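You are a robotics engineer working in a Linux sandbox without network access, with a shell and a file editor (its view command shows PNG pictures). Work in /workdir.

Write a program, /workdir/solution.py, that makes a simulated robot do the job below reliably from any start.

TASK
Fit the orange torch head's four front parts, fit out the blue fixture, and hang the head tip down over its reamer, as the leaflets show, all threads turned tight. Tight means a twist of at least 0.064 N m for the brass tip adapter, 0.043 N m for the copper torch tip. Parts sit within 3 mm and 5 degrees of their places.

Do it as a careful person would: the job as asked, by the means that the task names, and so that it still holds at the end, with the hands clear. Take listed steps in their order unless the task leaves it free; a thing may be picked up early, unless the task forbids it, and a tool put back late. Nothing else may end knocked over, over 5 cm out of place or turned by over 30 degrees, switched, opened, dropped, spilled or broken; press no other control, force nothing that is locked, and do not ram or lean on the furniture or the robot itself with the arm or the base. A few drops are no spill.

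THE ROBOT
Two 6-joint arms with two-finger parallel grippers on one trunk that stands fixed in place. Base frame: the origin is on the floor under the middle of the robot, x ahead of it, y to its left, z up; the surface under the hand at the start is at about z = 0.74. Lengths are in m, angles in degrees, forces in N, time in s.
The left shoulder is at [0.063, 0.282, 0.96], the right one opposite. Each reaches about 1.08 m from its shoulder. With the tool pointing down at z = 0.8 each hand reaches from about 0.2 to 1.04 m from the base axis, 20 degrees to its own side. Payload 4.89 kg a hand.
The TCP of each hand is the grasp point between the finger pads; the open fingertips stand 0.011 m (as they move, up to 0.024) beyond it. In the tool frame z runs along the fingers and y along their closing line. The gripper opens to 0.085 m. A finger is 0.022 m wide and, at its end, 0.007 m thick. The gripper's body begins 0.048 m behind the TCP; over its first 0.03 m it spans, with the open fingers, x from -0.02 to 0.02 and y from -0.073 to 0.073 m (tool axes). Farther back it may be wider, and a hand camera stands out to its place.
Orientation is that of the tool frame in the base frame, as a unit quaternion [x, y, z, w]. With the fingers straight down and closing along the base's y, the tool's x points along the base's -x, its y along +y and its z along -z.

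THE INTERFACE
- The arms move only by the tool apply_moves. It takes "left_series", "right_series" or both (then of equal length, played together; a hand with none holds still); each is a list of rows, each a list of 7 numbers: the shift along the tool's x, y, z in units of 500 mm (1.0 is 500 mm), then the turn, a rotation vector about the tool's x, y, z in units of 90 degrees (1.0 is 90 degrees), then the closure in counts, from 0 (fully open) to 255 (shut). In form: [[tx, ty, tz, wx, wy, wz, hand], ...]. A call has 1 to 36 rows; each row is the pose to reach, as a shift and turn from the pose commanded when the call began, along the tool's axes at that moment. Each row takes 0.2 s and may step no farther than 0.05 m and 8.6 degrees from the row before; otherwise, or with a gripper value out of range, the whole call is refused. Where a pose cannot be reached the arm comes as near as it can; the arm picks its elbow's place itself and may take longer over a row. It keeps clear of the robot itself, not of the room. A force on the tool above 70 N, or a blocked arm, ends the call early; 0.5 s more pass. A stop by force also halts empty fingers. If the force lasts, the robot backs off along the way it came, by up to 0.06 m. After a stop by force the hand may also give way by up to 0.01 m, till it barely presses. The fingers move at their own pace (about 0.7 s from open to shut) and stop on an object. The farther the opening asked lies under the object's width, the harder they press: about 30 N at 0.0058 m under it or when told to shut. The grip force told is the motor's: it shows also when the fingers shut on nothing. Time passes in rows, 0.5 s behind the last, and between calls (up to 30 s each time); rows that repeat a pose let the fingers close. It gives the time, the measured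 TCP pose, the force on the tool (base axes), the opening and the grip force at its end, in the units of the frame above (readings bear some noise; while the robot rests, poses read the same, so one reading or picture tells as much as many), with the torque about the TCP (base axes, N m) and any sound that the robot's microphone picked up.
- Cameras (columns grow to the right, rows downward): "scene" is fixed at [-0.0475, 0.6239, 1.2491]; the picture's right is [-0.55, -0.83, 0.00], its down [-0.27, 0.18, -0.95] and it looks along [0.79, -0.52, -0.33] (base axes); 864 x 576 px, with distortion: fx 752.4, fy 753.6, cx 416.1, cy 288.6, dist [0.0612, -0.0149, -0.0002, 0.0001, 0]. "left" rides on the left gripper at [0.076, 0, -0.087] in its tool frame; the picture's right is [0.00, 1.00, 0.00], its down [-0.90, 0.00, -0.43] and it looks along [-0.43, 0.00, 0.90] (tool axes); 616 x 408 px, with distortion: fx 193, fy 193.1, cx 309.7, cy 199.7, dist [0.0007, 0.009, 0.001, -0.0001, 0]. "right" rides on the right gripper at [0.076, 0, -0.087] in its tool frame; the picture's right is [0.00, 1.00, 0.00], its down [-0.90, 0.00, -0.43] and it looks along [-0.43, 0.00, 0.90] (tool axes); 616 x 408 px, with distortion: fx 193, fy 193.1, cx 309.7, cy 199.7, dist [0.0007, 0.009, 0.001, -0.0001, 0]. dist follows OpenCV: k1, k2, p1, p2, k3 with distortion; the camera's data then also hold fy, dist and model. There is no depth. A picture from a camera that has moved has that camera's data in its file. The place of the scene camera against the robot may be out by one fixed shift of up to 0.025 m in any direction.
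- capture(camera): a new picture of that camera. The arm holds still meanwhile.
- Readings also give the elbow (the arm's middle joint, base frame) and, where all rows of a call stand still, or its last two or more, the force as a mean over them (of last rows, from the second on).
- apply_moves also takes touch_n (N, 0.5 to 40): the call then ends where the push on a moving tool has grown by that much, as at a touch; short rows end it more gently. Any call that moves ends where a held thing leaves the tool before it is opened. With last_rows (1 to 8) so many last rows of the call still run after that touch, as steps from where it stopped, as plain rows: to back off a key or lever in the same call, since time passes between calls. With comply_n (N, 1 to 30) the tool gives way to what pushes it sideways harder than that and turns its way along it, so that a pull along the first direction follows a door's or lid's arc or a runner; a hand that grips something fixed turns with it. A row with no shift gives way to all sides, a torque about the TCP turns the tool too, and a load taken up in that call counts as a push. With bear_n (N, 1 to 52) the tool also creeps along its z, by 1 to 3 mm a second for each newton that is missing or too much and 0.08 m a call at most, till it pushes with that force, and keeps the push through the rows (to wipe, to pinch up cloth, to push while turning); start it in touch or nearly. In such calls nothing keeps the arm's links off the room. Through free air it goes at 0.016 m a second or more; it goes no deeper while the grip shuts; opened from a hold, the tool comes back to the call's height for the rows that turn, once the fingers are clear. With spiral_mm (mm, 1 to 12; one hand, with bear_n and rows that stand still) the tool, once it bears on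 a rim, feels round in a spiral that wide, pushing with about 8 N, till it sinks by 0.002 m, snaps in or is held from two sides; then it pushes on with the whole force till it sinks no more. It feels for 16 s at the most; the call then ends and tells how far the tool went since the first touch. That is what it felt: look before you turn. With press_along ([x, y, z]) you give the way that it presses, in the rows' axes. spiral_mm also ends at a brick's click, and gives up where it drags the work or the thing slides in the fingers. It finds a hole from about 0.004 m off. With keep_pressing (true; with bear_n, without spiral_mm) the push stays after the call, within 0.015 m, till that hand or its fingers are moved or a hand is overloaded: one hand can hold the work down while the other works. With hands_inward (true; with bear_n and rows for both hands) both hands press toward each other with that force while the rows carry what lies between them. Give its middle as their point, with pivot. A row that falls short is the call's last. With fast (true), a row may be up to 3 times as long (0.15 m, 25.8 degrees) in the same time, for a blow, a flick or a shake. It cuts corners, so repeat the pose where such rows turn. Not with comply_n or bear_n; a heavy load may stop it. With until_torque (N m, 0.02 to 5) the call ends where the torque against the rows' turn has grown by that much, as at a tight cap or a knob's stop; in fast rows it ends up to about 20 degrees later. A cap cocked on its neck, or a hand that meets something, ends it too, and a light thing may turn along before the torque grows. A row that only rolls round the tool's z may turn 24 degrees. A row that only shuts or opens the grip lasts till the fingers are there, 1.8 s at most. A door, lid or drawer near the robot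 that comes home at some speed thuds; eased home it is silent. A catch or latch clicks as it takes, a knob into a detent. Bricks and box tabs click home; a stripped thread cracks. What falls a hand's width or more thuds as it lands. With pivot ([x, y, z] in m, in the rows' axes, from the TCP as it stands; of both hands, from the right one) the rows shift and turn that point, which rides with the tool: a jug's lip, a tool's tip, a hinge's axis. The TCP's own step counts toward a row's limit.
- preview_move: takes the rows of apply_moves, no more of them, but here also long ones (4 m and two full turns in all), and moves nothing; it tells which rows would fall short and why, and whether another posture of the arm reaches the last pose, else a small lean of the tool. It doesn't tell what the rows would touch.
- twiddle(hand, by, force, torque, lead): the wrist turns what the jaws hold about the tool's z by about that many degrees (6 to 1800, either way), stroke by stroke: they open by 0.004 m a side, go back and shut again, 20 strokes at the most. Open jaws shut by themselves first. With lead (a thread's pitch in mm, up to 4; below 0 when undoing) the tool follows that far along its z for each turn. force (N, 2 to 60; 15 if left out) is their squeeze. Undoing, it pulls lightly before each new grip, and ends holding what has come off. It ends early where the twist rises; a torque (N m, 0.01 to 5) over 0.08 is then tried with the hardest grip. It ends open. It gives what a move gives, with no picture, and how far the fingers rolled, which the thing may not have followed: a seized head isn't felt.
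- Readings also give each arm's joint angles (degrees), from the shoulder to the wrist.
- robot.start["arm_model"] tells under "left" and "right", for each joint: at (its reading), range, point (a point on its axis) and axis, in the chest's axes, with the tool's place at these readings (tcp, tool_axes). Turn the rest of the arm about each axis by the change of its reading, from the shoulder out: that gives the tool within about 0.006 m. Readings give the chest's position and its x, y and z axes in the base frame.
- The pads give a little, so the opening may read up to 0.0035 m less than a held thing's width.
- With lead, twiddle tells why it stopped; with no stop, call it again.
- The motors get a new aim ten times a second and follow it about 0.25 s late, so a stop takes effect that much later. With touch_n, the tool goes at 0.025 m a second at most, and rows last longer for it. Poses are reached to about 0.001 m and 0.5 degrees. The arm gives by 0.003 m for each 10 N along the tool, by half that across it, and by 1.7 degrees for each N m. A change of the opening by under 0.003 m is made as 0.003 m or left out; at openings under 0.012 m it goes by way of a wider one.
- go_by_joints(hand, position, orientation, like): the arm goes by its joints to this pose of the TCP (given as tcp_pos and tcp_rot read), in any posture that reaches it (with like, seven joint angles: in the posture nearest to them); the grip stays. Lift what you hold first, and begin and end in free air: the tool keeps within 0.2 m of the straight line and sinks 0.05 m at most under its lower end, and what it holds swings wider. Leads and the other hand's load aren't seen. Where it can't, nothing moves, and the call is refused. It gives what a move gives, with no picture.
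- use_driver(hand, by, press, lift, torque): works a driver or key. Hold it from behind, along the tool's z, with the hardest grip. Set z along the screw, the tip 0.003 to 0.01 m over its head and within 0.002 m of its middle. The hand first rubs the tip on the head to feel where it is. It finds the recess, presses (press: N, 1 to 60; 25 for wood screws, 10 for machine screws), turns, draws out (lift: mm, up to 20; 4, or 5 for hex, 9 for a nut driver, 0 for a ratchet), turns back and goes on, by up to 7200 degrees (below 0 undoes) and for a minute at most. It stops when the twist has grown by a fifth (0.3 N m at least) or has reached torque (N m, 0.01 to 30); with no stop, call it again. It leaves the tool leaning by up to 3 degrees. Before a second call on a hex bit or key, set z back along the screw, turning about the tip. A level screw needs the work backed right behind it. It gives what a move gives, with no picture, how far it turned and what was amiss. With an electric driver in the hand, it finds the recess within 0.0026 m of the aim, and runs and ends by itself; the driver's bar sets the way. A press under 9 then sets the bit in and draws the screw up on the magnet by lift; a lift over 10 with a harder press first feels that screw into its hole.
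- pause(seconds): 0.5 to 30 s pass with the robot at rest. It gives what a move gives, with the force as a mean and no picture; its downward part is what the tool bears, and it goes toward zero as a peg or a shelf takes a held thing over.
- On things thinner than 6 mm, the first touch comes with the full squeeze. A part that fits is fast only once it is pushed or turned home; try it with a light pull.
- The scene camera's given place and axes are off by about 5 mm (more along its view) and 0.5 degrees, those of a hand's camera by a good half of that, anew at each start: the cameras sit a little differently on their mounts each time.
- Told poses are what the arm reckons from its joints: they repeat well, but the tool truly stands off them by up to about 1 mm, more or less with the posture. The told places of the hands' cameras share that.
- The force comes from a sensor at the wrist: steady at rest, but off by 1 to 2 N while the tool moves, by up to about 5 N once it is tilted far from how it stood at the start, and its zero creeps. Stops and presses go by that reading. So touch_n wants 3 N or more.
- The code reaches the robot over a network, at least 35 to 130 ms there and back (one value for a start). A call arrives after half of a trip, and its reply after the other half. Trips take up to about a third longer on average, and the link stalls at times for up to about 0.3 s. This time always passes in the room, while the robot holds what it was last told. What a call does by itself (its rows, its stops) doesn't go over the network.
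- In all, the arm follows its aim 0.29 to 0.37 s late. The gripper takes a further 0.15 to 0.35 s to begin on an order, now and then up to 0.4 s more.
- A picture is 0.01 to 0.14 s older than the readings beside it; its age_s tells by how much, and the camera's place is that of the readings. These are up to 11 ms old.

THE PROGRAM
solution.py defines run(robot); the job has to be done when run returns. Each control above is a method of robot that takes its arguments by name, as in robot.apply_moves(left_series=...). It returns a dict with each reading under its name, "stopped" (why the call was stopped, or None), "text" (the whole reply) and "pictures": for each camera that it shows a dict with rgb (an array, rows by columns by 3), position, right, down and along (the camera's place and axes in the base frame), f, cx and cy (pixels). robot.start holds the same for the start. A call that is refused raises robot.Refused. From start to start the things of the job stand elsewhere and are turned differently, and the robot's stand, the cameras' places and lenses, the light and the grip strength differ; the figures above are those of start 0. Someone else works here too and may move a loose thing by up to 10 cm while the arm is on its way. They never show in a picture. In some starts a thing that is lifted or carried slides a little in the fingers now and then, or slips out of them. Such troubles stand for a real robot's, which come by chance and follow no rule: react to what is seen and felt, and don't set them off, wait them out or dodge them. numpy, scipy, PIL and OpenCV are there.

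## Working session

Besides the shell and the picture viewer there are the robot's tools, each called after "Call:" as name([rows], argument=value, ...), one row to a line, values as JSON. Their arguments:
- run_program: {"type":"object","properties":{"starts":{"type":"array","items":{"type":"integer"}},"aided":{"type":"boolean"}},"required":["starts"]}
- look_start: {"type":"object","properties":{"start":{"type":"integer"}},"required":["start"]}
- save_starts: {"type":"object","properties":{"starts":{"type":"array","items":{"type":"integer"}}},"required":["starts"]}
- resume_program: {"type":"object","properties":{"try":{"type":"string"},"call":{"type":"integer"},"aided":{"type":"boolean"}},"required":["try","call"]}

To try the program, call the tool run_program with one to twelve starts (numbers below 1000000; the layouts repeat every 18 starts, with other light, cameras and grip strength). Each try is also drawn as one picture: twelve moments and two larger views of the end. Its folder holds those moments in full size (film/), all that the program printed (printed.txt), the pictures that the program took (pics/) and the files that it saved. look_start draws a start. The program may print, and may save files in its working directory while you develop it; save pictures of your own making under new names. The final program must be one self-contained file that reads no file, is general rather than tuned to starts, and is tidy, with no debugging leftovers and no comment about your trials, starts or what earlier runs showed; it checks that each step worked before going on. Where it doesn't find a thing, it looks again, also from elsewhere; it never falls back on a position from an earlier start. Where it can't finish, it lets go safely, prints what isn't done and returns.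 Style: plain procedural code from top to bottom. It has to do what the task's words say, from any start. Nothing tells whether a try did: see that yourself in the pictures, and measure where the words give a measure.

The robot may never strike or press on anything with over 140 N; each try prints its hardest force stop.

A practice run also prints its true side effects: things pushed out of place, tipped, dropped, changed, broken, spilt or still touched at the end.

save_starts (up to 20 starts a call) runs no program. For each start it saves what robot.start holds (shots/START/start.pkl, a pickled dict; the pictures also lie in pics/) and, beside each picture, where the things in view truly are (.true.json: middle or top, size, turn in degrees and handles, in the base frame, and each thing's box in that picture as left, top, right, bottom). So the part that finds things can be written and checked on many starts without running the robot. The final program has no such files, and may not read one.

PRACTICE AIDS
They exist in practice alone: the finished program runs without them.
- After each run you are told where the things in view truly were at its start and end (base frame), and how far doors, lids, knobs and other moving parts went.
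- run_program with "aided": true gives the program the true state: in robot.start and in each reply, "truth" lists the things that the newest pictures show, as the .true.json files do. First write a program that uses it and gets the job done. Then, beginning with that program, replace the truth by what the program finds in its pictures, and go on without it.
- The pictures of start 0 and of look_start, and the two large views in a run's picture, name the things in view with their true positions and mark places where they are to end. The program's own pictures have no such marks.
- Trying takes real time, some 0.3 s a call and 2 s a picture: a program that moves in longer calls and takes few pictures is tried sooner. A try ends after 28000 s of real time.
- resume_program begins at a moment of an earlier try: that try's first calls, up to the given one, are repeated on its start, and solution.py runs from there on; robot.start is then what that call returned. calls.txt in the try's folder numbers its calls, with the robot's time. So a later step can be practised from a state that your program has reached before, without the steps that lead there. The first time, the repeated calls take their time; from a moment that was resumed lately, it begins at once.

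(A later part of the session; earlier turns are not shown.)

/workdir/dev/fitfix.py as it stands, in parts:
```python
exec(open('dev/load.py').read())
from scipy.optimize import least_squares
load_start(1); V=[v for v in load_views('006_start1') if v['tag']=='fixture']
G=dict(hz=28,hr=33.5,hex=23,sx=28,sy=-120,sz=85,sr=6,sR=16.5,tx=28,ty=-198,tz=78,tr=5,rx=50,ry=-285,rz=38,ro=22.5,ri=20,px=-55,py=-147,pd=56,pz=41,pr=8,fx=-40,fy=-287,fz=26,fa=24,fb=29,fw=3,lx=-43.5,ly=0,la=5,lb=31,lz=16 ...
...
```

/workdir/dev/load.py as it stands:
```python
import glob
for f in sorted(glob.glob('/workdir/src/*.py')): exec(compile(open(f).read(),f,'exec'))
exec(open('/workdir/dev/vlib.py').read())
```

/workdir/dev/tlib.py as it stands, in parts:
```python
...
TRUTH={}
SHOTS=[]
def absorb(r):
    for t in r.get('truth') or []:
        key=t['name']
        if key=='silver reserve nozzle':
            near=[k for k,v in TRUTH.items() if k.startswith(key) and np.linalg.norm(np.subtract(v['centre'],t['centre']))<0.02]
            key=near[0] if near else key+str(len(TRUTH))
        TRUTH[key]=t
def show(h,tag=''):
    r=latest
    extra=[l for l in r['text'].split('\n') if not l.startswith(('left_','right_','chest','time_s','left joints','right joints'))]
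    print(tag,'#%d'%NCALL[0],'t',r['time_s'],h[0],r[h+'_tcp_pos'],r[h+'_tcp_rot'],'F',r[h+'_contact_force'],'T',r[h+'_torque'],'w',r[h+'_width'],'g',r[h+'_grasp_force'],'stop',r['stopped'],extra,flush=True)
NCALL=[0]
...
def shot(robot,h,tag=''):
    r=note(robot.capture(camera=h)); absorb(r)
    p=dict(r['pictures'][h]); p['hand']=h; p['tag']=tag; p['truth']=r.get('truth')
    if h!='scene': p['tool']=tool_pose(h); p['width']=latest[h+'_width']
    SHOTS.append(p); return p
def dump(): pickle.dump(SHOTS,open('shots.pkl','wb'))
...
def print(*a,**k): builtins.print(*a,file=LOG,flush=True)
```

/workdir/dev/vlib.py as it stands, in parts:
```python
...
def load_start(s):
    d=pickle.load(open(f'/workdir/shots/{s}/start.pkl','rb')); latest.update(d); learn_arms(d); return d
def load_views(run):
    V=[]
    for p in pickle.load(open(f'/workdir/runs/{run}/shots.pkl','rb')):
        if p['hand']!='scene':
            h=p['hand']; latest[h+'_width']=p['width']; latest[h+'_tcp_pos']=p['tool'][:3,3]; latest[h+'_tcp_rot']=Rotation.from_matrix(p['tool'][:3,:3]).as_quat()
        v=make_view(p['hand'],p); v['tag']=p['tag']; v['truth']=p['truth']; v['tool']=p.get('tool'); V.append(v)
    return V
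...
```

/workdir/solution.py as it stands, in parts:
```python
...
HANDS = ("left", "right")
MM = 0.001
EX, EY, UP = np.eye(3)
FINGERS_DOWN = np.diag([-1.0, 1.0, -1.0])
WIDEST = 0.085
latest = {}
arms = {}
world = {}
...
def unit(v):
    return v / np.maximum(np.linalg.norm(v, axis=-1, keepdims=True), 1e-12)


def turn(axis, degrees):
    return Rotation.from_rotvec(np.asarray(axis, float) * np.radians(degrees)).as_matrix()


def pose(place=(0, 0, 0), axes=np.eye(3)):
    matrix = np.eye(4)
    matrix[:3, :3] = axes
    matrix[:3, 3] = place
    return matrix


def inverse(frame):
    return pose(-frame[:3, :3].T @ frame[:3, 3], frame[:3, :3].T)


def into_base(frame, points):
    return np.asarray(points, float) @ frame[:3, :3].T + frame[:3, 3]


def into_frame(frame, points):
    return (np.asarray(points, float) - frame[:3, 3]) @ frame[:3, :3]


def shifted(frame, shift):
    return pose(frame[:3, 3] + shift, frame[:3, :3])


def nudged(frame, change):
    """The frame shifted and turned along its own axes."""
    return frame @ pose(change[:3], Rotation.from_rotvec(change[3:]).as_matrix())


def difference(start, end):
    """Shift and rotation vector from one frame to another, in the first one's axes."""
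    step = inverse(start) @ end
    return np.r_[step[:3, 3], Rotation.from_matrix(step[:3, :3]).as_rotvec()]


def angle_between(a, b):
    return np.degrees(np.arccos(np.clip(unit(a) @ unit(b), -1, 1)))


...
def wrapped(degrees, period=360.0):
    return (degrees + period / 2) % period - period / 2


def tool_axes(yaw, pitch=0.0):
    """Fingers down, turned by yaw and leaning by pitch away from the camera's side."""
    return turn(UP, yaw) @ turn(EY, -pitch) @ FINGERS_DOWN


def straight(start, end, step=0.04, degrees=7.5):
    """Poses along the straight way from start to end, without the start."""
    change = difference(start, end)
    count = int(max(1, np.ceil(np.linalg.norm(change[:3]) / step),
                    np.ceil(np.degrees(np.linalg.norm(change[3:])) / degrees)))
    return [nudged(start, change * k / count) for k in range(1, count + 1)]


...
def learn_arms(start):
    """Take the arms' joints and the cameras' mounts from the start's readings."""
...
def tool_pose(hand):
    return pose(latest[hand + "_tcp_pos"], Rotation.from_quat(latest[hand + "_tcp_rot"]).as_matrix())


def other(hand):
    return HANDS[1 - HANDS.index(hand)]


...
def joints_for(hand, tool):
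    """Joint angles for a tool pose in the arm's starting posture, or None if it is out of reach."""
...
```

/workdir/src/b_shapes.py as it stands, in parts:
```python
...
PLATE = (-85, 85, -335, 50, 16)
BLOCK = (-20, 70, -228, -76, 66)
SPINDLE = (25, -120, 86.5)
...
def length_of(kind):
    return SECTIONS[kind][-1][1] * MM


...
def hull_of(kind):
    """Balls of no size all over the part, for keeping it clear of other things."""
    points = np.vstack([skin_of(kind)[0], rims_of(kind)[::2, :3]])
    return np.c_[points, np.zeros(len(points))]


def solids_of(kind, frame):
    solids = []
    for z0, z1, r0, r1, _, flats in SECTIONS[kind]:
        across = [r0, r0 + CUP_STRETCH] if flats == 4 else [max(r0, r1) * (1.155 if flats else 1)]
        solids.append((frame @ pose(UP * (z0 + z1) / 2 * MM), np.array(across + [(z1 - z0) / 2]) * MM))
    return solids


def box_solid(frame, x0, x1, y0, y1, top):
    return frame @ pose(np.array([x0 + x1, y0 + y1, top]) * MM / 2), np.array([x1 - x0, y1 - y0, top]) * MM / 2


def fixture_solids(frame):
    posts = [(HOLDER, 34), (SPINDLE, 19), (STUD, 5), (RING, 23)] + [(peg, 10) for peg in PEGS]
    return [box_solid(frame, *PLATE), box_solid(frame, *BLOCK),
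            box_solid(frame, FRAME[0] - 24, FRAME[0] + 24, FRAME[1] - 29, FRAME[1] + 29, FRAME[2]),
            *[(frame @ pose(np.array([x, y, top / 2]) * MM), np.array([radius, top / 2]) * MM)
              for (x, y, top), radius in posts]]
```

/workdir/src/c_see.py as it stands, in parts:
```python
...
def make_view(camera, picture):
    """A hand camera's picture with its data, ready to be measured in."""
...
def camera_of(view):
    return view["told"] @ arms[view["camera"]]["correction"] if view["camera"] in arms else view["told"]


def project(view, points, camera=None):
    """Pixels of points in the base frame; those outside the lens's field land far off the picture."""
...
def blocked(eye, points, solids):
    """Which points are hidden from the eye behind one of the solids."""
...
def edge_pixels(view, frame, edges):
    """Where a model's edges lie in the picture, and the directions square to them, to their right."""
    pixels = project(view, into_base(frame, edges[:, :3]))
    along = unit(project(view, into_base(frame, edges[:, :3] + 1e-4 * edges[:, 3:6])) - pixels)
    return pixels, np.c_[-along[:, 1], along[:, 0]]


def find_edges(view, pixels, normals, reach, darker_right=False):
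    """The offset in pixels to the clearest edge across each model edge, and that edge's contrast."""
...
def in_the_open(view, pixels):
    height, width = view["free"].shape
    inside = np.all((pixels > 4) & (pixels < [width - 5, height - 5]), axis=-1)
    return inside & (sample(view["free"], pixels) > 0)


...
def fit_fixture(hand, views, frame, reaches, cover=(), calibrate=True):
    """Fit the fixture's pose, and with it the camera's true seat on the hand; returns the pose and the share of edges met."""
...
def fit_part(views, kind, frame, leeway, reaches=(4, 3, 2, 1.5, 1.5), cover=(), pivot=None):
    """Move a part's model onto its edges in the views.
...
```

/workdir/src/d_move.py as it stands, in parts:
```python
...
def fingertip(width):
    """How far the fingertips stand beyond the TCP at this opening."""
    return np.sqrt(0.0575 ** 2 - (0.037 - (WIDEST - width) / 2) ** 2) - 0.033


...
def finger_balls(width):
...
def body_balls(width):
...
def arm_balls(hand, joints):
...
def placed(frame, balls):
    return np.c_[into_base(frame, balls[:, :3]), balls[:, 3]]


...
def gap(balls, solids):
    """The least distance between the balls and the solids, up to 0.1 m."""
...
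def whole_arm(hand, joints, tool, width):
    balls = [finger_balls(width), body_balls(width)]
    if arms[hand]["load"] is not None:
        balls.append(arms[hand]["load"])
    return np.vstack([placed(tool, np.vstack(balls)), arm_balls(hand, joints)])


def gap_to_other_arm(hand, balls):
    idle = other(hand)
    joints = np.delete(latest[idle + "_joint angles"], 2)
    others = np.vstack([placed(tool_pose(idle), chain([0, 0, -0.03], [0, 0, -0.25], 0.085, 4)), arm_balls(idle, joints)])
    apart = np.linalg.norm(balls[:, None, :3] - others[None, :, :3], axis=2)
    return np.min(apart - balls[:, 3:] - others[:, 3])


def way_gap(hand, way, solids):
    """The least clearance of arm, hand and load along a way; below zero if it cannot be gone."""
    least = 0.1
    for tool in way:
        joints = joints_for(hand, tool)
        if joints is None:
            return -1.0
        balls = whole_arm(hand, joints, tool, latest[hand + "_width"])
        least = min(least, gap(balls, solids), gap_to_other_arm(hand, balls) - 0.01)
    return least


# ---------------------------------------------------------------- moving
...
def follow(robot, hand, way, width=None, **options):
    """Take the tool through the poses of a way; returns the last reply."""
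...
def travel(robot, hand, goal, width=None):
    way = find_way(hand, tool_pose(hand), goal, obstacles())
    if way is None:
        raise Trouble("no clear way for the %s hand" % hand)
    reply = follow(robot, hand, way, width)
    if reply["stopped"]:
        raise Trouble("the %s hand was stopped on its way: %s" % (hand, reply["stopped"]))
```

View /workdir/v/a.png

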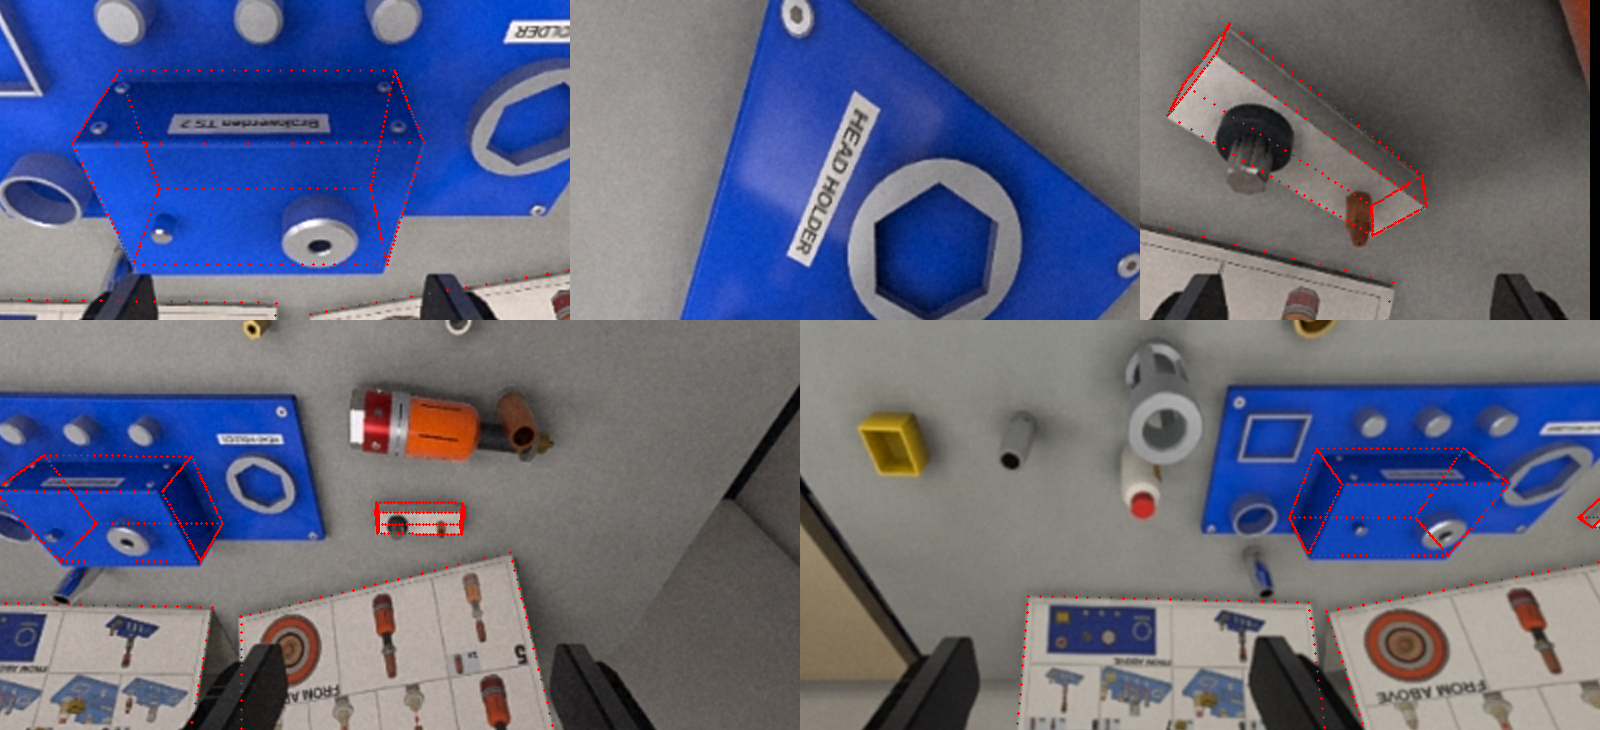

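```bash
cd /workdir; sed -i 's/BLOCK = (-20, 70, -228, -76, 66)/BLOCK = (-20, 75, -227, -77, 66)/' src/b_shapes.py
python3 - <<'EOF'
s=open('/workdir/src/d_move.py').read()
s=s.replace('''def way_gap(hand, way, solids):
    """The least clearance of arm, hand and load along a way; below zero if it cannot be gone."""
    least = 0.1
    for tool in way:
        joints = joints_for(hand, tool)
        if joints is None:
            return -1.0
        balls = whole_arm(hand, joints, tool, latest[hand + "_width"])
        least = min(least, gap(balls, solids), gap_to_other_arm(hand, balls) - 0.01)
    return least
''','''def way_gap(hand, way, solids):
    """The least clearance of arm, hand and load along a way; below zero if it cannot be gone."""
    least = 0.1
    width = WIDEST if arms[hand]["load"] is None else latest[hand + "_width"]
    for tool in way:
        joints = joints_for(hand, tool)
        if joints is None or least < -0.01:
            return -1.0
        balls = whole_arm(hand, joints, tool, width)
        least = min(least, gap(balls, solids), gap_to_other_arm(hand, balls) - 0.01)
    return least
''')
open('/workdir/src/d_move.py','w').write(s)
EOF
cat > dev/x1.py <<'EOF'
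KIND={'reamer':'reamer','head rest':'rest','small oil flask':'flask','yellow spatter cup':'spatter cup','silver reserve nozzle':'reserve','orange torch head':'head','brass spray cup':'spray cup','brass tip adapter':'adapter','white gas diffuser':'diffuser','copper torch tip':'tip','copper torch nozzle':'nozzle'}
GRIPS={"adapter":(10,12),"diffuser":(5,20),"tip":(10.5,10),"nozzle":(28,27),"reserve":(28,27),"reamer":(24.5,13),"rest":(90,52),"spray cup":(12,34),"flask":(46,38),"spatter cup":(14,50)}
import copy
STATES={}
def note(reply):
    latest.update(reply); NCALL[0]+=1; return reply
def mark(tag):
    STATES[NCALL[0]]=copy.deepcopy((arms,world)); pickle.dump(STATES,open('states.pkl','wb')); print('MARK',tag,NCALL[0])
def obstacles(without=()):
    S=[(pose([0.8,0,0.64]),np.array([0.65,1,0.1]))]+fixture_solids(world['fixture']['left'])+[box_solid(world['fixture']['left'],39,71,115,215,18)]+world['boards']
    for n,t in world['things'].items():
        if n not in without and not t.get('held'): S+=solids_of(t['kind'],t['frame'])
    return S
def look(robot,h,tag=''): return make_view(h,shot(robot,h,tag))
def truly(kind,F):
    ts=[t for t in SHOTS[-1]['truth'] if KIND.get(t['name'])==kind]; c=into_base(F,UP*length_of(kind)/2)
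    if not ts: return 'unseen'
    t=min(ts,key=lambda t:np.linalg.norm(t['centre']-c))
    return 'TRUE %s yaw %s tilt %s est %s tilt %.1f'%(t['centre'],t['yaw'],t['tilt'],c.round(4),angle_between(F[:3,2],UP))
def park(robot,h): travel(robot,h,pose([0.40,0.52*(1 if h=='left' else -1),1.12],FINGERS_DOWN))
def go(robot,h,T,width=None,step=0.04,**o): return follow(robot,h,straight(tool_pose(h),T,step),width,**o)
def settle(robot,h,T):
    for k in range(3):
        go(robot,h,T); d=difference(T,tool_pose(h)); print('   settle',(d*1000).round(1))
        if np.abs(d[:3]).max()<0.0003 and np.abs(d[3:]).max()<0.005: break
def grip(robot,h,w): return follow(robot,h,[tool_pose(h)],w)
def stance(h,T,w,S):
    g=0.1
    for b in (0,0.025,0.05):
        t=shifted(T,-b*T[:3,2]); q=joints_for(h,t)
        if q is None: return -1
        g=min(g,gap(np.vstack([placed(t,np.vstack([finger_balls(w),body_balls(w)])),arm_balls(h,q)]),S[1:]))
    return g
def best_yaw(h,p,w,S,yaws):
    return max(yaws,key=lambda y:min(stance(h,pose(p,tool_axes(y)),w,S),0.012)-abs(wrapped(y))*2e-5)
def spin_of(F): return np.degrees(np.arctan2(F[1,0],F[0,0]))
def pick(robot,h,name):
    t=world['things'][name]; k=t['kind']; gh,w=np.array(GRIPS[k])*MM; up=UP*(gh+fingertip(w))
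    yaws=spin_of(t['frame'])+np.arange(0,360,{'adapter':60,'tip':60,'spatter cup':180}.get(k,15))
    y=best_yaw(h,t['frame'][:3,3]+up,w+0.02,obstacles([name]),yaws)
    travel(robot,h,pose(t['frame'][:3,3]+UP*(length_of(k)+0.04),tool_axes(y)),w+0.02); show(h,'above '+name)
    v=look(robot,h,'pre '+name)
    F,sh=fit_part([v],k,t['frame'],[.005,.005,0.0003,0,0,0.1],cover=obstacles([name])[1:]); print('  fit',round(sh,2),truly(k,F))
    if k=='spatter cup': y+=spin_of(F)-spin_of(t['frame'])
    T=pose(F[:3,3]+up,tool_axes(y)); go(robot,h,shifted(T,UP*0.002),touch_n=6); show(h,'down'); settle(robot,h,T)
    grip(robot,h,0); show(h,'shut')
    seat=inverse(tool_pose(h))@F; seat[1,3]=0; t['held']=True
    go(robot,h,shifted(T,UP*0.05),step=0.015); arms[h]['load']=placed(seat,hull_of(k)); arms[h]['seat']=seat; show(h,'lifted')
def hover(robot,h,name,target,above):
    t=world['things'][name]; k=t['kind']; seat=arms[h]['seat']; w=latest[h+'_width']
    onhead=k in('adapter','diffuser','tip','nozzle')
    base=world['things']['head']['frame'] if onhead else world['fixture'][h]
    p=into_base(base,np.array(target)*MM)
    y=best_yaw(h,p+UP*seat[2,3],w+0.012,obstacles(),[0,180] if k=='spatter cup' else np.arange(0,360,15))
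    travel(robot,h,pose(p+UP*(seat[2,3]+above),tool_axes(y))); v=look(robot,h,'hover '+name); T=tool_pose(h)
    F0=T@seat
    F,sh=fit_part([v],k,F0,[.001,.0005,.0004,.01,.03,.1 if k in('adapter','tip') else .01],pivot=T@pose([0,0,0.012]))
    print('  inhand',round(sh,2),(into_frame(T,F[:3,3])*1000).round(1),(seat[:3,3]*1000).round(1),truly(k,F))
    Ff,sh=fit_part([v],k,F0,[.003,.003,.003,.05,.05,.1],pivot=T@pose([0,0,0.012])); print('  free',(into_frame(T,Ff[:3,3])*1000).round(1),(T[:3,:3].T@Ff[:3,2]).round(3))
    if onhead:
        b2,sh=fit_part([v],'head',base,[.003,.003,.0003,.003,.003,0],cover=solids_of(k,F)+obstacles(['head'])[1:],pivot=pose(into_base(base,UP*.18)))
    else: b2,sh=fit_fixture(h,[v],base,(3,2,1.5,1.5),cover=solids_of(k,F)+obstacles()[11:],calibrate=False)
    p2=into_base(b2,np.array(target)*MM); print('  target',round(sh,2),p.round(4),p2.round(4))
    seat=inverse(T)@F; arms[h]['seat']=seat
    goal=pose(p2,turn(UP,spin_of(F) if k!='spatter cup' else spin_of(F)-wrapped(spin_of(F)-spin_of(b2),180)))@inverse(seat)
    settle(robot,h,shifted(goal,UP*0.003)); return goal
def depth(h,goal): return ((tool_pose(h)[:3,3]-goal[:3,3])*1000).round(1)
def release(robot,h,name):
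    t=world['things'][name]; t['frame']=tool_pose(h)@arms[h]['seat']
    grip(robot,h,GRIPS[t['kind']][1]*MM+0.012); show(h,'opened'); arms[h]['load']=None; t['held']=False
    go(robot,h,shifted(tool_pose(h),UP*(length_of(t['kind'])-GRIPS[t['kind']][0]*MM+0.025)),step=0.02)
    v=look(robot,h,'after '+name); F,sh=fit_part([v],t['kind'],t['frame'],[.0005,.0005,.004,.02,.02,.3]); t['frame']=F
    print('  AFTER',name,round(sh,2),truly(t['kind'],F))
def setup(robot):
    latest.update(robot.start); learn_arms(robot.start); absorb(robot.start)
    H=np.array(TRUTH['orange torch head']['centre'][:2])
    world['fixture']={h:pose([*H,0.74]) for h in HANDS}; world['boards']=[]
    world['things']={(KIND[t['name']]+(n[-1] if 'silver' in n else '')):{'kind':KIND[t['name']],'frame':pose(np.array(t['centre'])-UP*length_of(KIND[t['name']])/2,turn(UP,t['yaw']+90*(KIND[t['name']] in('spatter cup','adapter','head'))))} for n,t in TRUTH.items() if t['name'] in KIND}
    for h in ('right','left'):
        park(robot,other(h)); vs=[]
        for yaw,pitch in ((0,10),(-100,-10),(100,-10)):
            R=tool_axes(yaw,pitch); travel(robot,h,pose([H[0],H[1]-0.18,0.9],R),0.085); vs.append(look(robot,h,'cal'))
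        world['fixture'][h],sh=fit_fixture(h,vs,world['fixture'][h],(8,8,6,5,4,3,2,1.5,1.5,1.5),cover=obstacles()[11:])
        print(h,sh,world['fixture'][h][:3,3].round(4),(difference(np.eye(4),arms[h]['correction'])*1000).round(2))
def resume(robot,run,call):
    a,w=pickle.load(open(f'/workdir/runs/{run}/states.pkl','rb'))[call]; arms.update(a); world.update(w); latest.update(robot.start); NCALL[0]=call
EOF
cat > dev/p3.py <<'EOF'
def run(robot):
  try:
    setup(robot); h='left'; mark('cal')
    pick(robot,h,'adapter'); goal=hover(robot,h,'adapter',(0,0,194),0.012); world['goal']=goal; mark('adapter hover')
    go(robot,h,shifted(goal,-UP*0.009),step=0.002,touch_n=4); show(h,'touch'); print(depth(h,goal))
    look(robot,h); print(truly('adapter',tool_pose(h)@arms[h]['seat']))
    note(robot.pause(seconds=0.5)); show(h,'pause'); mark('adapter on')
    for i in range(3):
        note(robot.twiddle(hand=h,by=720,force=20,torque=0.075,lead=1.0)); show(h,'twiddle'); print(depth(h,goal))
        look(robot,h); print(truly('adapter',tool_pose(h)@arms[h]['seat'])); mark('tw')
        print([k for k in latest if not k.startswith(('left','right'))])
  finally: dump()
EOF
cat src/*.py dev/tlib.py dev/x1.py dev/p3.py > solution.py
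```

```text
(no output)
```

Call:
run_program(starts=[0], aided=true)

```text
start 0: the program ran to its end; ended at 165 s after 36 calls; force stops 0; side effects: none; picture: runs/007_start0/film.png
truly, at the start (base frame, m): reamer middle [0.761, 0.333, 0.759], turned -47.0 degrees; head rest middle [0.625, -0.253, 0.8], turned 15.0 degrees; small oil flask middle [0.772, -0.245, 0.786], turned 35.0 degrees; yellow spatter cup middle [0.635, -0.097, 0.757], turned -88.0 degrees; silver reserve nozzle middle [0.655, -0.439, 0.776], turned -92.0 degrees; silver reserve nozzle middle [0.581, -0.033, 0.776], turned 162.0 degrees; silver reserve nozzle middle [0.847, -0.381, 0.776], turned 159.0 degrees; orange torch head middle [0.775, 0.185, 0.853], turned -90.0 degrees; brass spray cup middle [0.597, 0.1, 0.753], turned -115.0 degrees; brass tip adapter middle [0.664, 0.083, 0.756], turned 158.0 degrees; white gas diffuser middle [0.87, 0.283, 0.751], turned 155.0 degrees; copper torch tip middle [0.83, 0.375, 0.766], turned -90.0 degrees; copper torch nozzle middle [0.672, 0.211, 0.776], turned -141.0 degrees
truly, at the end (base frame, m): reamer middle [0.761, 0.333, 0.759], turned -47.0 degrees; head rest middle [0.625, -0.253, 0.8], turned 15.0 degrees; small oil flask middle [0.772, -0.245, 0.786], turned 35.0 degrees; yellow spatter cup middle [0.635, -0.097, 0.757], turned -88.0 degrees; silver reserve nozzle middle [0.655, -0.439, 0.776], turned -92.0 degrees; silver reserve nozzle middle [0.581, -0.033, 0.776], turned 162.0 degrees; silver reserve nozzle middle [0.847, -0.381, 0.776], turned 159.0 degrees; orange torch head middle [0.775, 0.185, 0.853], turned -92.0 degrees; brass spray cup middle [0.597, 0.1, 0.753], turned -115.0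 degrees; brass tip adapter middle [0.775, 0.185, 0.958], turned 148.0 degrees; white gas diffuser middle [0.87, 0.283, 0.751], turned 155.0 degrees; copper torch tip middle [0.83, 0.375, 0.766], turned -90.0 degrees; copper torch nozzle middle [0.672, 0.211, 0.776], turned -141.0 degrees; torch head leaflet middle [1.085, 0.335, 0.873], turned -91.0 degrees
```

```bash
cd /workdir; cat $(ls -d runs/* | tail -1)/log.txt
```

```text
right 0.8966887417218543 [0.7737 0.1846 0.7378] [ 0.86 -1.06 -1.13 -5.88  2.57  1.27]
left 0.8797385620915033 [0.7741 0.1831 0.738 ] [-0.25  2.1  -1.49  0.01  1.21 -6.31]
MARK cal 14
above adapter #15 t 46.2 l [0.6641, 0.0824, 0.812] [-0.07, 0.998, -0.001, 0.001] F [0.6, -0.2, 0.3] T [0.03, 0.09, -0.01] w 0.0324 g 0.1 stop None []
  fit 0.91 TRUE [0.664, 0.083, 0.756] yaw 158.0 tilt 0 est [0.6632 0.0812 0.756 ] tilt 0.0
down #17 t 48.5 l [0.663, 0.0817, 0.7766] [-0.07, 0.998, -0.001, 0.0] F [-0.2, -0.1, 0.6] T [0.01, -0.02, 0.0] w 0.0324 g 0.0 stop None []
   settle [-0.4  0.4 -0.1 -4.4  5.7 -0.4]
   settle [ 1.1 -0.3  0.2  2.   0.1 -0.4]
   settle [-0.9 -0.2  0.2  2.   0.1 -0.4]
shut #21 t 53.1 l [0.6641, 0.0812, 0.7743] [-0.07, 0.998, -0.001, 0.0] F [0.0, -0.2, 0.3] T [0.04, 0.01, 0.0] w 0.012 g 29.6 stop None []
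lifted #22 t 54.7 l [0.6631, 0.0815, 0.8245] [-0.07, 0.998, -0.001, 0.0] F [0.0, -0.2, -0.1] T [0.02, 0.01, -0.03] w 0.012 g 29.7 stop None []
  inhand 0.92 [ 0.8 -0.2 34.3] [ 0.9  0.  34.3] TRUE [0.776, 0.184, 0.979] yaw 150.0 tilt 0 est [0.7744 0.1828 0.9788] tilt 0.4
  free [ 0.4 -0.4 34.9] [-0.005  0.    -1.   ]
  target 0.62 [0.775 0.185 0.95 ] [0.7743 0.1836 0.95  ]
   settle [-0.1  0.3 -0.1 -6.6  1.   0. ]
   settle [ 0.1  0.2  0.4  5.4 -1.1 -0. ]
   settle [ 0.1  0.2  0.3  5.4 -3.1 -0. ]
MARK adapter hover 27
touch #28 t 62.7 l [0.7744, 0.1836, 0.9796] [0.001, 1.0, 0.0, 0.0] F [-0.2, -0.2, 1.0] T [0.07, 0.06, -0.02] w 0.012 g 29.7 stop stopped in row 6 (left hand): the force on the tool changed by as much as was asked; the commanded pose now lies on the row's line, as far along as the tool got ["stopped in row 6 (left hand): the force on the tool changed by as much as was asked; the commanded pose now lies on the row's line, as far along as the tool got"]
[-0.6 -0.3 -4.7]
TRUE [0.775, 0.185, 0.961] yaw 150.0 tilt 0 est [0.7736 0.1834 0.9613] tilt 0.2
pause #30 t 63.9 l [0.7744, 0.1836, 0.9796] [0.001, 1.0, 0.0, 0.0] F [-0.3, -0.2, 0.3] T [0.06, 0.04, -0.02] w 0.012 g 30.1 stop None []
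MARK adapter on 30
twiddle #31 t 115.2 l [0.7747, 0.1829, 0.979] [0.002, 1.0, 0.002, -0.003] F [0.4, -0.2, 0.4] T [0.03, 0.07, -0.01] w 0.0192 g 0.1 stop None ['fingers rolled: 720.0', 'strokes: 6']
[-0.3 -1.  -5.3]
TRUE [0.775, 0.185, 0.959] yaw 150.0 tilt 0 est [0.7738 0.1827 0.9607] tilt 0.6
MARK tw 32
['stopped', 'text', 'time_s', 'chest position', 'chest axes', 'truth', 'pictures', 'arm_model', 'taken', 'stopped in row 6 (left hand)', 'fingers rolled', 'strokes']
twiddle #33 t 151.8 l [0.7759, 0.1836, 0.978] [-0.023, 1.0, 0.002, -0.007] F [0.1, 0.2, -0.2] T [-0.04, 0.02, 0.01] w 0.0192 g 0.0 stop the twist at the wrist rose to the torque asked for ['fingers rolled: 346.0', 'strokes: 5', 'stopped: the twist at the wrist rose to the torque asked for']
[ 0.9 -0.3 -6.3]
TRUE [0.775, 0.185, 0.958] yaw 153.0 tilt 0 est [0.7749 0.1834 0.9597] tilt 1.0
MARK tw 34
['stopped', 'text', 'time_s', 'chest position', 'chest axes', 'truth', 'pictures', 'arm_model', 'taken', 'stopped in row 6 (left hand)', 'fingers rolled', 'strokes']
twiddle #35 t 164.4 l [0.7761, 0.1839, 0.978] [0.035, 0.999, 0.001, -0.006] F [-0.5, -0.4, -0.5] T [0.05, -0.06, -0.01] w 0.0192 g 0.1 stop the twist at the wrist rose to the torque asked for ['fingers rolled: 0.0', 'strokes: 2', 'stopped: the twist at the wrist rose to the torque asked for']
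[ 1.1 -0.  -6.3]
TRUE [0.775, 0.185, 0.958] yaw 148.0 tilt 0 est [0.7751 0.1838 0.9597] tilt 0.9
MARK tw 36
['stopped', 'text', 'time_s', 'chest position', 'chest axes', 'truth', 'pictures', 'arm_model', 'taken', 'stopped in row 6 (left hand)', 'fingers rolled', 'strokes']
```

```bash
cd /workdir
cat > dev/p3.py <<'EOF'
def run(robot):
  try:
    resume(robot,'007_start0',36); h='left'
    arms[h]['seat'][2,3]+=0.0017
    release(robot,h,'adapter'); mark('adapter done')
    T0=tool_pose(h); c=np.zeros(3)
    for d,n in [((0,0,0),1)]+[((.3,0,0),1)]*4+[((-.3,0,0),1)]*4+[((0,.3,0),1)]*3+[((0,-.3,0),1)]*3+[((1,0,0),1),((-1,0,0),1)]*2+[((0,0,-3),1),((0,0,3),1)]*3+[((0,0,-3),4),((0,0,3),4)]*2+[((0,0,-10),-1),((0,0,10),-1)]*3:
        c+=d; rows=[[*[x/500 for x in d],0,0,0,arms[h]['closure']]]*abs(n)
        note(robot.apply_moves(left_series=rows,**({'touch_n':4} if n<0 else {})))
        e=difference(T0,tool_pose(h))*1000; print(d,n,latest['time_s'],(e[:3]-c).round(1),e[3:].round(0))
  finally: dump()
EOF
cat src/*.py dev/tlib.py dev/x1.py dev/p3.py > solution.py
cat > /tmp/t.py <<'EOF'
exec(open('dev/load.py').read())
from scipy.optimize import least_squares
for s,run,hx,hy in ((1,'006_start1',0.675,0.135),(0,'007_start0',0.775,0.185)):
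    load_start(s); V=load_views(run)+(load_views('006_start0') if s==0 else [])
    for h in HANDS:
        vs=[v for v in V if v['camera']==h]
        F,sh=fit_fixture(h,vs,pose([hx,hy,0.74]),(8,8,6,5,4,3,2,1.5,1.5,1.5))
        obs=[]
        for v in vs:
            px,n=edge_pixels(v,F,FIXTURE_EDGES); o,c=find_edges(v,px,n,2,True)
            ok=in_the_open(v,px)&(c>10)&~blocked(camera_of(v)[:3,3],into_base(F,FIXTURE_EDGES[:,:3]),[box_solid(F,*BLOCK)])&(unit(camera_of(v)[:3,3]-into_base(F,FIXTURE_EDGES[:,:3]))[:,2]>0.55)
            obs.append((v,FIXTURE_EDGES[ok,:3],(px+n*o[:,None])[ok],n[ok]))
        def res(x,free):
            out=[]
            for v,P,m,n in obs:
                w=dict(v); w['focal']=v['focal']*(1+x[12]*free[0]); w['centre']=v['centre']+x[13:15]*1000*free[1]; w['dist']=v['dist']+np.r_[x[15]*free[2],0,0,0,0]
                out.append(np.sum((project(w,into_base(nudged(F,x[:6]),P*(1+x[16]*free[3])),nudged(camera_of(v),x[6:12]))-m)*n,1))
            return np.concatenate(out)
        for free in ((0,0,0,0),(1,0,0,0),(1,1,0,0),(1,1,1,1)):
            r=least_squares(res,np.zeros(17),args=(free,),loss='cauchy',f_scale=0.3,x_scale=1e-3)
            print(s,h,free,'cost %.1f'%r.cost,'fix',((nudged(F,r.x[:6])[:3,3]-[hx,hy,.74])*1000).round(1),'f,cx,cy,k1,scale',(r.x[12:]*1000).round(2))
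EOF
python3 /tmp/t.py
```

```text
1 left (0, 0, 0, 0) cost 80.4 fix [-0.2  0.4  0.1] f,cx,cy,k1,scale [0. 0. 0. 0. 0.]
1 left (1, 0, 0, 0) cost 77.3 fix [-0.2  0.4 -0. ] f,cx,cy,k1,scale [4.21 0.   0.   0.   0.  ]
1 left (1, 1, 0, 0) cost 76.6 fix [-0.2  0.3 -0. ] f,cx,cy,k1,scale [ 3.34 -0.24 -0.26  0.    0.  ]
1 left (1, 1, 1, 1) cost 76.1 fix [-0.2  0.4 -0. ] f,cx,cy,k1,scale [ 2.84 -0.22 -0.4   0.64  0.45]
1 right (0, 0, 0, 0) cost 73.2 fix [-0.2  1.4 -0.6] f,cx,cy,k1,scale [0. 0. 0. 0. 0.]
1 right (1, 0, 0, 0) cost 72.0 fix [-0.2  1.4 -0.7] f,cx,cy,k1,scale [2.89 0.   0.   0.   0.  ]
1 right (1, 1, 0, 0) cost 70.7 fix [-0.2  1.3 -0.7] f,cx,cy,k1,scale [ 2.76 -0.41 -0.31  0.    0.  ]
1 right (1, 1, 1, 1) cost 70.5 fix [-0.2  1.4 -0.7] f,cx,cy,k1,scale [ 2.3  -0.41 -0.4   0.68  0.24]
0 left (0, 0, 0, 0) cost 146.6 fix [-0.4 -1.7 -1.5] f,cx,cy,k1,scale [0. 0. 0. 0. 0.]
0 left (1, 0, 0, 0) cost 145.8 fix [-0.4 -1.7 -1.5] f,cx,cy,k1,scale [1.53 0.   0.   0.   0.  ]
0 left (1, 1, 0, 0) cost 143.7 fix [-0.4 -1.7 -1.5] f,cx,cy,k1,scale [ 0.65 -0.38 -0.22  0.    0.  ]
0 left (1, 1, 1, 1) cost 143.3 fix [-0.4 -1.7 -1.6] f,cx,cy,k1,scale [ 0.14 -0.43 -0.3   0.6   0.43]
0 right (0, 0, 0, 0) cost 44.0 fix [-1.2 -0.4 -2.2] f,cx,cy,k1,scale [0. 0. 0. 0. 0.]
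0 right (1, 0, 0, 0) cost 43.7 fix [-1.1 -0.4 -2.3] f,cx,cy,k1,scale [1.71 0.   0.   0.   0.  ]
0 right (1, 1, 0, 0) cost 43.2 fix [-1.1 -0.4 -2.1] f,cx,cy,k1,scale [ 0.85 -0.19 -0.36  0.    0.  ]
0 right (1, 1, 1, 1) cost 42.2 fix [-1.1 -0.1 -2.8] f,cx,cy,k1,scale [-1.83 -0.29 -0.36  0.24  1.58]
```

Call:
resume_program(try="007_start0", call=36, aided=true)

```text
start 0: the program ran to its end; ended at 206 s after 38 calls; force stops 0; side effects: none; picture: runs/008_start0/film.png
truly, at the start (base frame, m): reamer middle [0.761, 0.333, 0.759], turned -47.0 degrees; head rest middle [0.625, -0.253, 0.8], turned 15.0 degrees; small oil flask middle [0.772, -0.245, 0.786], turned 35.0 degrees; yellow spatter cup middle [0.635, -0.097, 0.757], turned -88.0 degrees; silver reserve nozzle middle [0.655, -0.439, 0.776], turned -92.0 degrees; silver reserve nozzle middle [0.581, -0.033, 0.776], turned 162.0 degrees; silver reserve nozzle middle [0.847, -0.381, 0.776], turned 159.0 degrees; orange torch head middle [0.775, 0.185, 0.853], turned -90.0 degrees; brass spray cup middle [0.597, 0.1, 0.753], turned -115.0 degrees; brass tip adapter middle [0.664, 0.083, 0.756], turned 158.0 degrees; white gas diffuser middle [0.87, 0.283, 0.751], turned 155.0 degrees; copper torch tip middle [0.83, 0.375, 0.766], turned -90.0 degrees; copper torch nozzle middle [0.672, 0.211, 0.776], turned -141.0 degrees
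truly, at the end (base frame, m): reamer middle [0.761, 0.333, 0.759], turned -47.0 degrees; head rest middle [0.625, -0.253, 0.8], turned 15.0 degrees; small oil flask middle [0.772, -0.245, 0.786], turned 35.0 degrees; yellow spatter cup middle [0.635, -0.097, 0.757], turned -88.0 degrees; silver reserve nozzle middle [0.655, -0.439, 0.776], turned -92.0 degrees; silver reserve nozzle middle [0.581, -0.033, 0.776], turned 162.0 degrees; silver reserve nozzle middle [0.847, -0.381, 0.776], turned 159.0 degrees; orange torch head middle [0.775, 0.185, 0.853], turned -92.0 degrees; brass spray cup middle [0.597, 0.1, 0.753], turned -115.0 degrees; brass tip adapter middle [0.775, 0.185, 0.958], turned 148.0 degrees; white gas diffuser middle [0.87, 0.283, 0.751], turned 155.0 degrees; copper torch tip middle [0.83, 0.375, 0.766], turned -90.0 degrees; copper torch nozzle middle [0.672, 0.211, 0.776], turned -141.0 degrees; torch head leaflet middle [1.085, 0.335, 0.873], turned -91.0 degrees
```

```bash
cd /workdir; ls -d runs/* | tail -1; cat $(ls -d runs/* | tail -1)/log.txt
```

```text
runs/008_start0
opened #37 t 165.7 l [0.7761, 0.1839, 0.9778] [0.035, 0.999, 0.001, -0.006] F [-0.5, -0.5, -0.2] T [0.07, -0.05, -0.01] w 0.0244 g 0.0 stop None []
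  AFTER adapter 0.7 TRUE [0.775, 0.185, 0.958] yaw 148.0 tilt 0 est [0.775  0.1837 0.9554] tilt 0.8
MARK adapter done 39
(0, 0, 0) 1 168.2 [-0.1  0.   0.2] [0. 0. 0.]
(0.3, 0, 0) 1 169.2 [-0.4  0.   0.1] [0. 0. 0.]
(0.3, 0, 0) 1 170.2 [-0.7  0.   0.1] [0. 0. 0.]
(0.3, 0, 0) 1 171.2 [-0.4  0.7  0.2] [0. 0. 0.]
(0.3, 0, 0) 1 172.1 [-0.  -0.2  0.1] [0. 0. 0.]
(-0.3, 0, 0) 1 173.1 [ 0.3 -0.2  0.1] [0. 0. 0.]
(-0.3, 0, 0) 1 174.2 [-0.1  0.8  0. ] [0. 0. 0.]
(-0.3, 0, 0) 1 175.2 [-0.5  0.1 -0.1] [0. 0. 0.]
(-0.3, 0, 0) 1 176.2 [-0.2  0.1 -0.1] [0. 0. 0.]
(0, 0.3, 0) 1 177.2 [-0.2 -0.2 -0.1] [0. 0. 0.]
(0, 0.3, 0) 1 178.2 [-0.2 -0.5 -0.1] [0. 0. 0.]
(0, 0.3, 0) 1 179.2 [-0.4  0.2  0.1] [0. 0. 0.]
(0, -0.3, 0) 1 180.2 [-0.5  0.5  0.1] [0. 0. 0.]
(0, -0.3, 0) 1 181.1 [-0.2 -0.3 -0.1] [0. 0. 0.]
(0, -0.3, 0) 1 182.1 [-0.2  0.  -0.1] [0. 0. 0.]
(1, 0, 0) 1 183.1 [-0.4  0.7  0.2] [0. 0. 0.]
(-1, 0, 0) 1 184.1 [-0.1  0.2 -0.3] [0. 0. 0.]
(1, 0, 0) 1 185.1 [-0.3  0.8  0. ] [0. 0. 0.]
(-1, 0, 0) 1 186.1 [-0.3  0.2 -0.1] [0. 0. 0.]
(0, 0, -3) 1 187.1 [ 0.   0.  -0.1] [0. 0. 0.]
(0, 0, 3) 1 188.0 [-0.1 -0.1 -0.1] [0. 0. 0.]
(0, 0, -3) 1 189.0 [-0.1  0.2 -0. ] [0. 0. 0.]
(0, 0, 3) 1 190.0 [-0.2  0.1 -0.2] [0. 0. 0.]
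(0, 0, -3) 1 191.0 [-0.2  0.  -0. ] [0. 0. 0.]
(0, 0, 3) 1 192.0 [-0.3  0.  -0.1] [0. 0. 0.]
(0, 0, -3) 4 193.6 [-0.1  0.1 -0.1] [0. 0. 0.]
(0, 0, 3) 4 195.2 [-0.1 -0.1 -0. ] [0. 0. 0.]
(0, 0, -3) 4 196.8 [-0.2 -0.1 -0.1] [0. 0. 0.]
(0, 0, 3) 4 198.3 [-0.2  0.   0.1] [0. 0. 0.]
(0, 0, -10) -1 199.5 [ 0.   0.1 -0.3] [0. 0. 0.]
(0, 0, 10) -1 200.7 [-0.1 -0.1 -0.1] [0. 2. 0.]
(0, 0, -10) -1 201.9 [ 0.  -0.1 -0. ] [0. 0. 0.]
(0, 0, 10) -1 203.1 [-0.1 -0.1 -0. ] [0. 2. 0.]
(0, 0, -10) -1 204.3 [ 0.  -0.3 -0.5] [0. 0. 0.]
(0, 0, 10) -1 205.5 [-0.  -0.2 -0. ] [0. 2. 0.]
```

```bash
cd /workdir; sed -n '35,41p' runs/008_start0/calls.txt; cat >> dev/x1.py <<'EOF'
def settle(robot,h,T):
    go(robot,h,T)
    for k in range(3):
        d=difference(tool_pose(h),T); print('   settle',(d*1000).round(1))
        if np.linalg.norm(d[:2])<0.00045: break
        go(robot,h,nudged(tool_pose(h),d*[.6,.6,.6,0,0,0]))
def lower(robot,h,name,goal,deep,n=4):
    go(robot,h,shifted(tool_pose(h),UP*(goal[2,3]-deep-tool_pose(h)[2,3])),step=0.003,touch_n=n); show(h,'touch'); print('  depth',depth(h,goal))
def bear(robot,h,goal,n,rows=3,**o):
    follow(robot,h,[tool_pose(h)]*rows,bear_n=n,**o); show(h,'bear %s %s'%(n,o)); print('  depth',depth(h,goal))
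EOF
cat >> dev/tlib.py <<'EOF'
def show(h,tag=''):
    r=latest
    extra=[l[:170] for l in r['text'].split('\n') if not l.startswith(('left_','right_','chest','time_s','left joints','right joints'))]
    extra=[l.replace('the force on the tool changed by as much as was asked','TOUCH').split('; the commanded pose now')[0] for l in extra]
    print(tag,'#%d'%NCALL[0],'t',r['time_s'],h[0],r[h+'_tcp_pos'],'F',r[h+'_contact_force'],'w',r[h+'_width'],'g',r[h+'_grasp_force'],extra or '')
EOF
cat > dev/p3.py <<'EOF'
def run(robot):
  try:
    resume(robot,'007_start0',36); h='left'
    arms[h]['seat'][2,3]+=0.0037
    for t in world['things'].values(): t['frame']=shifted(t['frame'],[-0.0008,-0.001,-0.002])
    release(robot,h,'adapter'); mark('adapter done')
    pick(robot,h,'diffuser'); goal=hover(robot,h,'diffuser',(0,0,218),0.012); world['goal']=goal; mark('diffuser hover')
    lower(robot,h,'diffuser',goal,0.034); look(robot,h); print(truly('diffuser',tool_pose(h)@arms[h]['seat']))
    if depth(h,goal)[2]>-5: bear(robot,h,goal,8,spiral_mm=3); lower(robot,h,'diffuser',goal,0.034)
    for n in (6,12,18,26): bear(robot,h,goal,n)
    go(robot,h,shifted(tool_pose(h),UP*0.001)); show(h,'back')
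    release(robot,h,'diffuser'); mark('diffuser done')
    pick(robot,h,'tip'); goal=hover(robot,h,'tip',(0,0,218),0.012); world['goal']=goal; mark('tip hover')
    lower(robot,h,'tip',goal,0.008); look(robot,h); print(truly('tip',tool_pose(h)@arms[h]['seat'])); mark('tip on')
    if depth(h,goal)[2]>-1.5: bear(robot,h,goal,8,spiral_mm=3)
    note(robot.twiddle(hand=h,by=1800,force=20,torque=0.052,lead=1.0)); show(h,'twiddle'); print(depth(h,goal))
    release(robot,h,'tip'); mark('tip done')
    pick(robot,h,'nozzle'); goal=hover(robot,h,'nozzle',(0,0,240),0.012); world['goal']=goal; mark('nozzle hover')
    lower(robot,h,'nozzle',goal,0.072); look(robot,h); print(truly('nozzle',tool_pose(h)@arms[h]['seat']))
    if depth(h,goal)[2]>-55: bear(robot,h,goal,8,spiral_mm=3); lower(robot,h,'nozzle',goal,0.072)
    for n in (6,12,18,26): bear(robot,h,goal,n)
    release(robot,h,'nozzle'); mark('nozzle done')
    travel(robot,h,pose([0.6,0.3,1.0],tool_axes(0))); rng=np.random.default_rng(0); c=np.zeros(3); D=[]
    for i in range(70):
        n=rng.uniform(-1.5,1.5,3)*[1,1,i>45]; d=n-c; c=n
        note(robot.apply_moves(left_series=[[*[float(x/500) for x in d],0,0,0,arms[h]['closure']]])); D.append([*c,*latest['left_tcp_pos']])
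    np.save('scan.npy',D)
  finally: dump()
EOF
cat src/*.py dev/tlib.py dev/x1.py dev/p3.py > solution.py
```

```text
35 164.4 s twiddle
36 164.5 s capture
37 165.7 s apply_moves
38 167.1 s apply_moves
39 167.2 s capture
40 168.2 s apply_moves
41 169.2 s apply_moves
```

Call:
resume_program(try="007_start0", call=36, aided=true)

```text
start 0: the program ran to its end; ended at 408 s after 134 calls; force stops 0; side effects: none; picture: runs/009_start0/film.png
truly, at the start (base frame, m): reamer middle [0.761, 0.333, 0.759], turned -47.0 degrees; head rest middle [0.625, -0.253, 0.8], turned 15.0 degrees; small oil flask middle [0.772, -0.245, 0.786], turned 35.0 degrees; yellow spatter cup middle [0.635, -0.097, 0.757], turned -88.0 degrees; silver reserve nozzle middle [0.655, -0.439, 0.776], turned -92.0 degrees; silver reserve nozzle middle [0.581, -0.033, 0.776], turned 162.0 degrees; silver reserve nozzle middle [0.847, -0.381, 0.776], turned 159.0 degrees; orange torch head middle [0.775, 0.185, 0.853], turned -90.0 degrees; brass spray cup middle [0.597, 0.1, 0.753], turned -115.0 degrees; brass tip adapter middle [0.664, 0.083, 0.756], turned 158.0 degrees; white gas diffuser middle [0.87, 0.283, 0.751], turned 155.0 degrees; copper torch tip middle [0.83, 0.375, 0.766], turned -90.0 degrees; copper torch nozzle middle [0.672, 0.211, 0.776], turned -141.0 degrees
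truly, at the end (base frame, m): reamer middle [0.761, 0.333, 0.759], turned -47.0 degrees; head rest middle [0.625, -0.253, 0.8], turned 15.0 degrees; small oil flask middle [0.772, -0.245, 0.786], turned 35.0 degrees; yellow spatter cup middle [0.635, -0.097, 0.757], turned -88.0 degrees; silver reserve nozzle middle [0.655, -0.439, 0.776], turned -92.0 degrees; silver reserve nozzle middle [0.581, -0.033, 0.776], turned 162.0 degrees; silver reserve nozzle middle [0.847, -0.381, 0.776], turned 159.0 degrees; orange torch head middle [0.775, 0.185, 0.853], turned -91.0 degrees; brass spray cup middle [0.597, 0.1, 0.753], turned -115.0 degrees; white gas diffuser middle [0.793, 0.136, 0.766], turned 37.0 degrees; copper torch tip middle [0.775, 0.185, 0.982], turned -100.0 degrees; copper torch nozzle middle [0.775, 0.185, 0.964], turned -135.0 degrees
```

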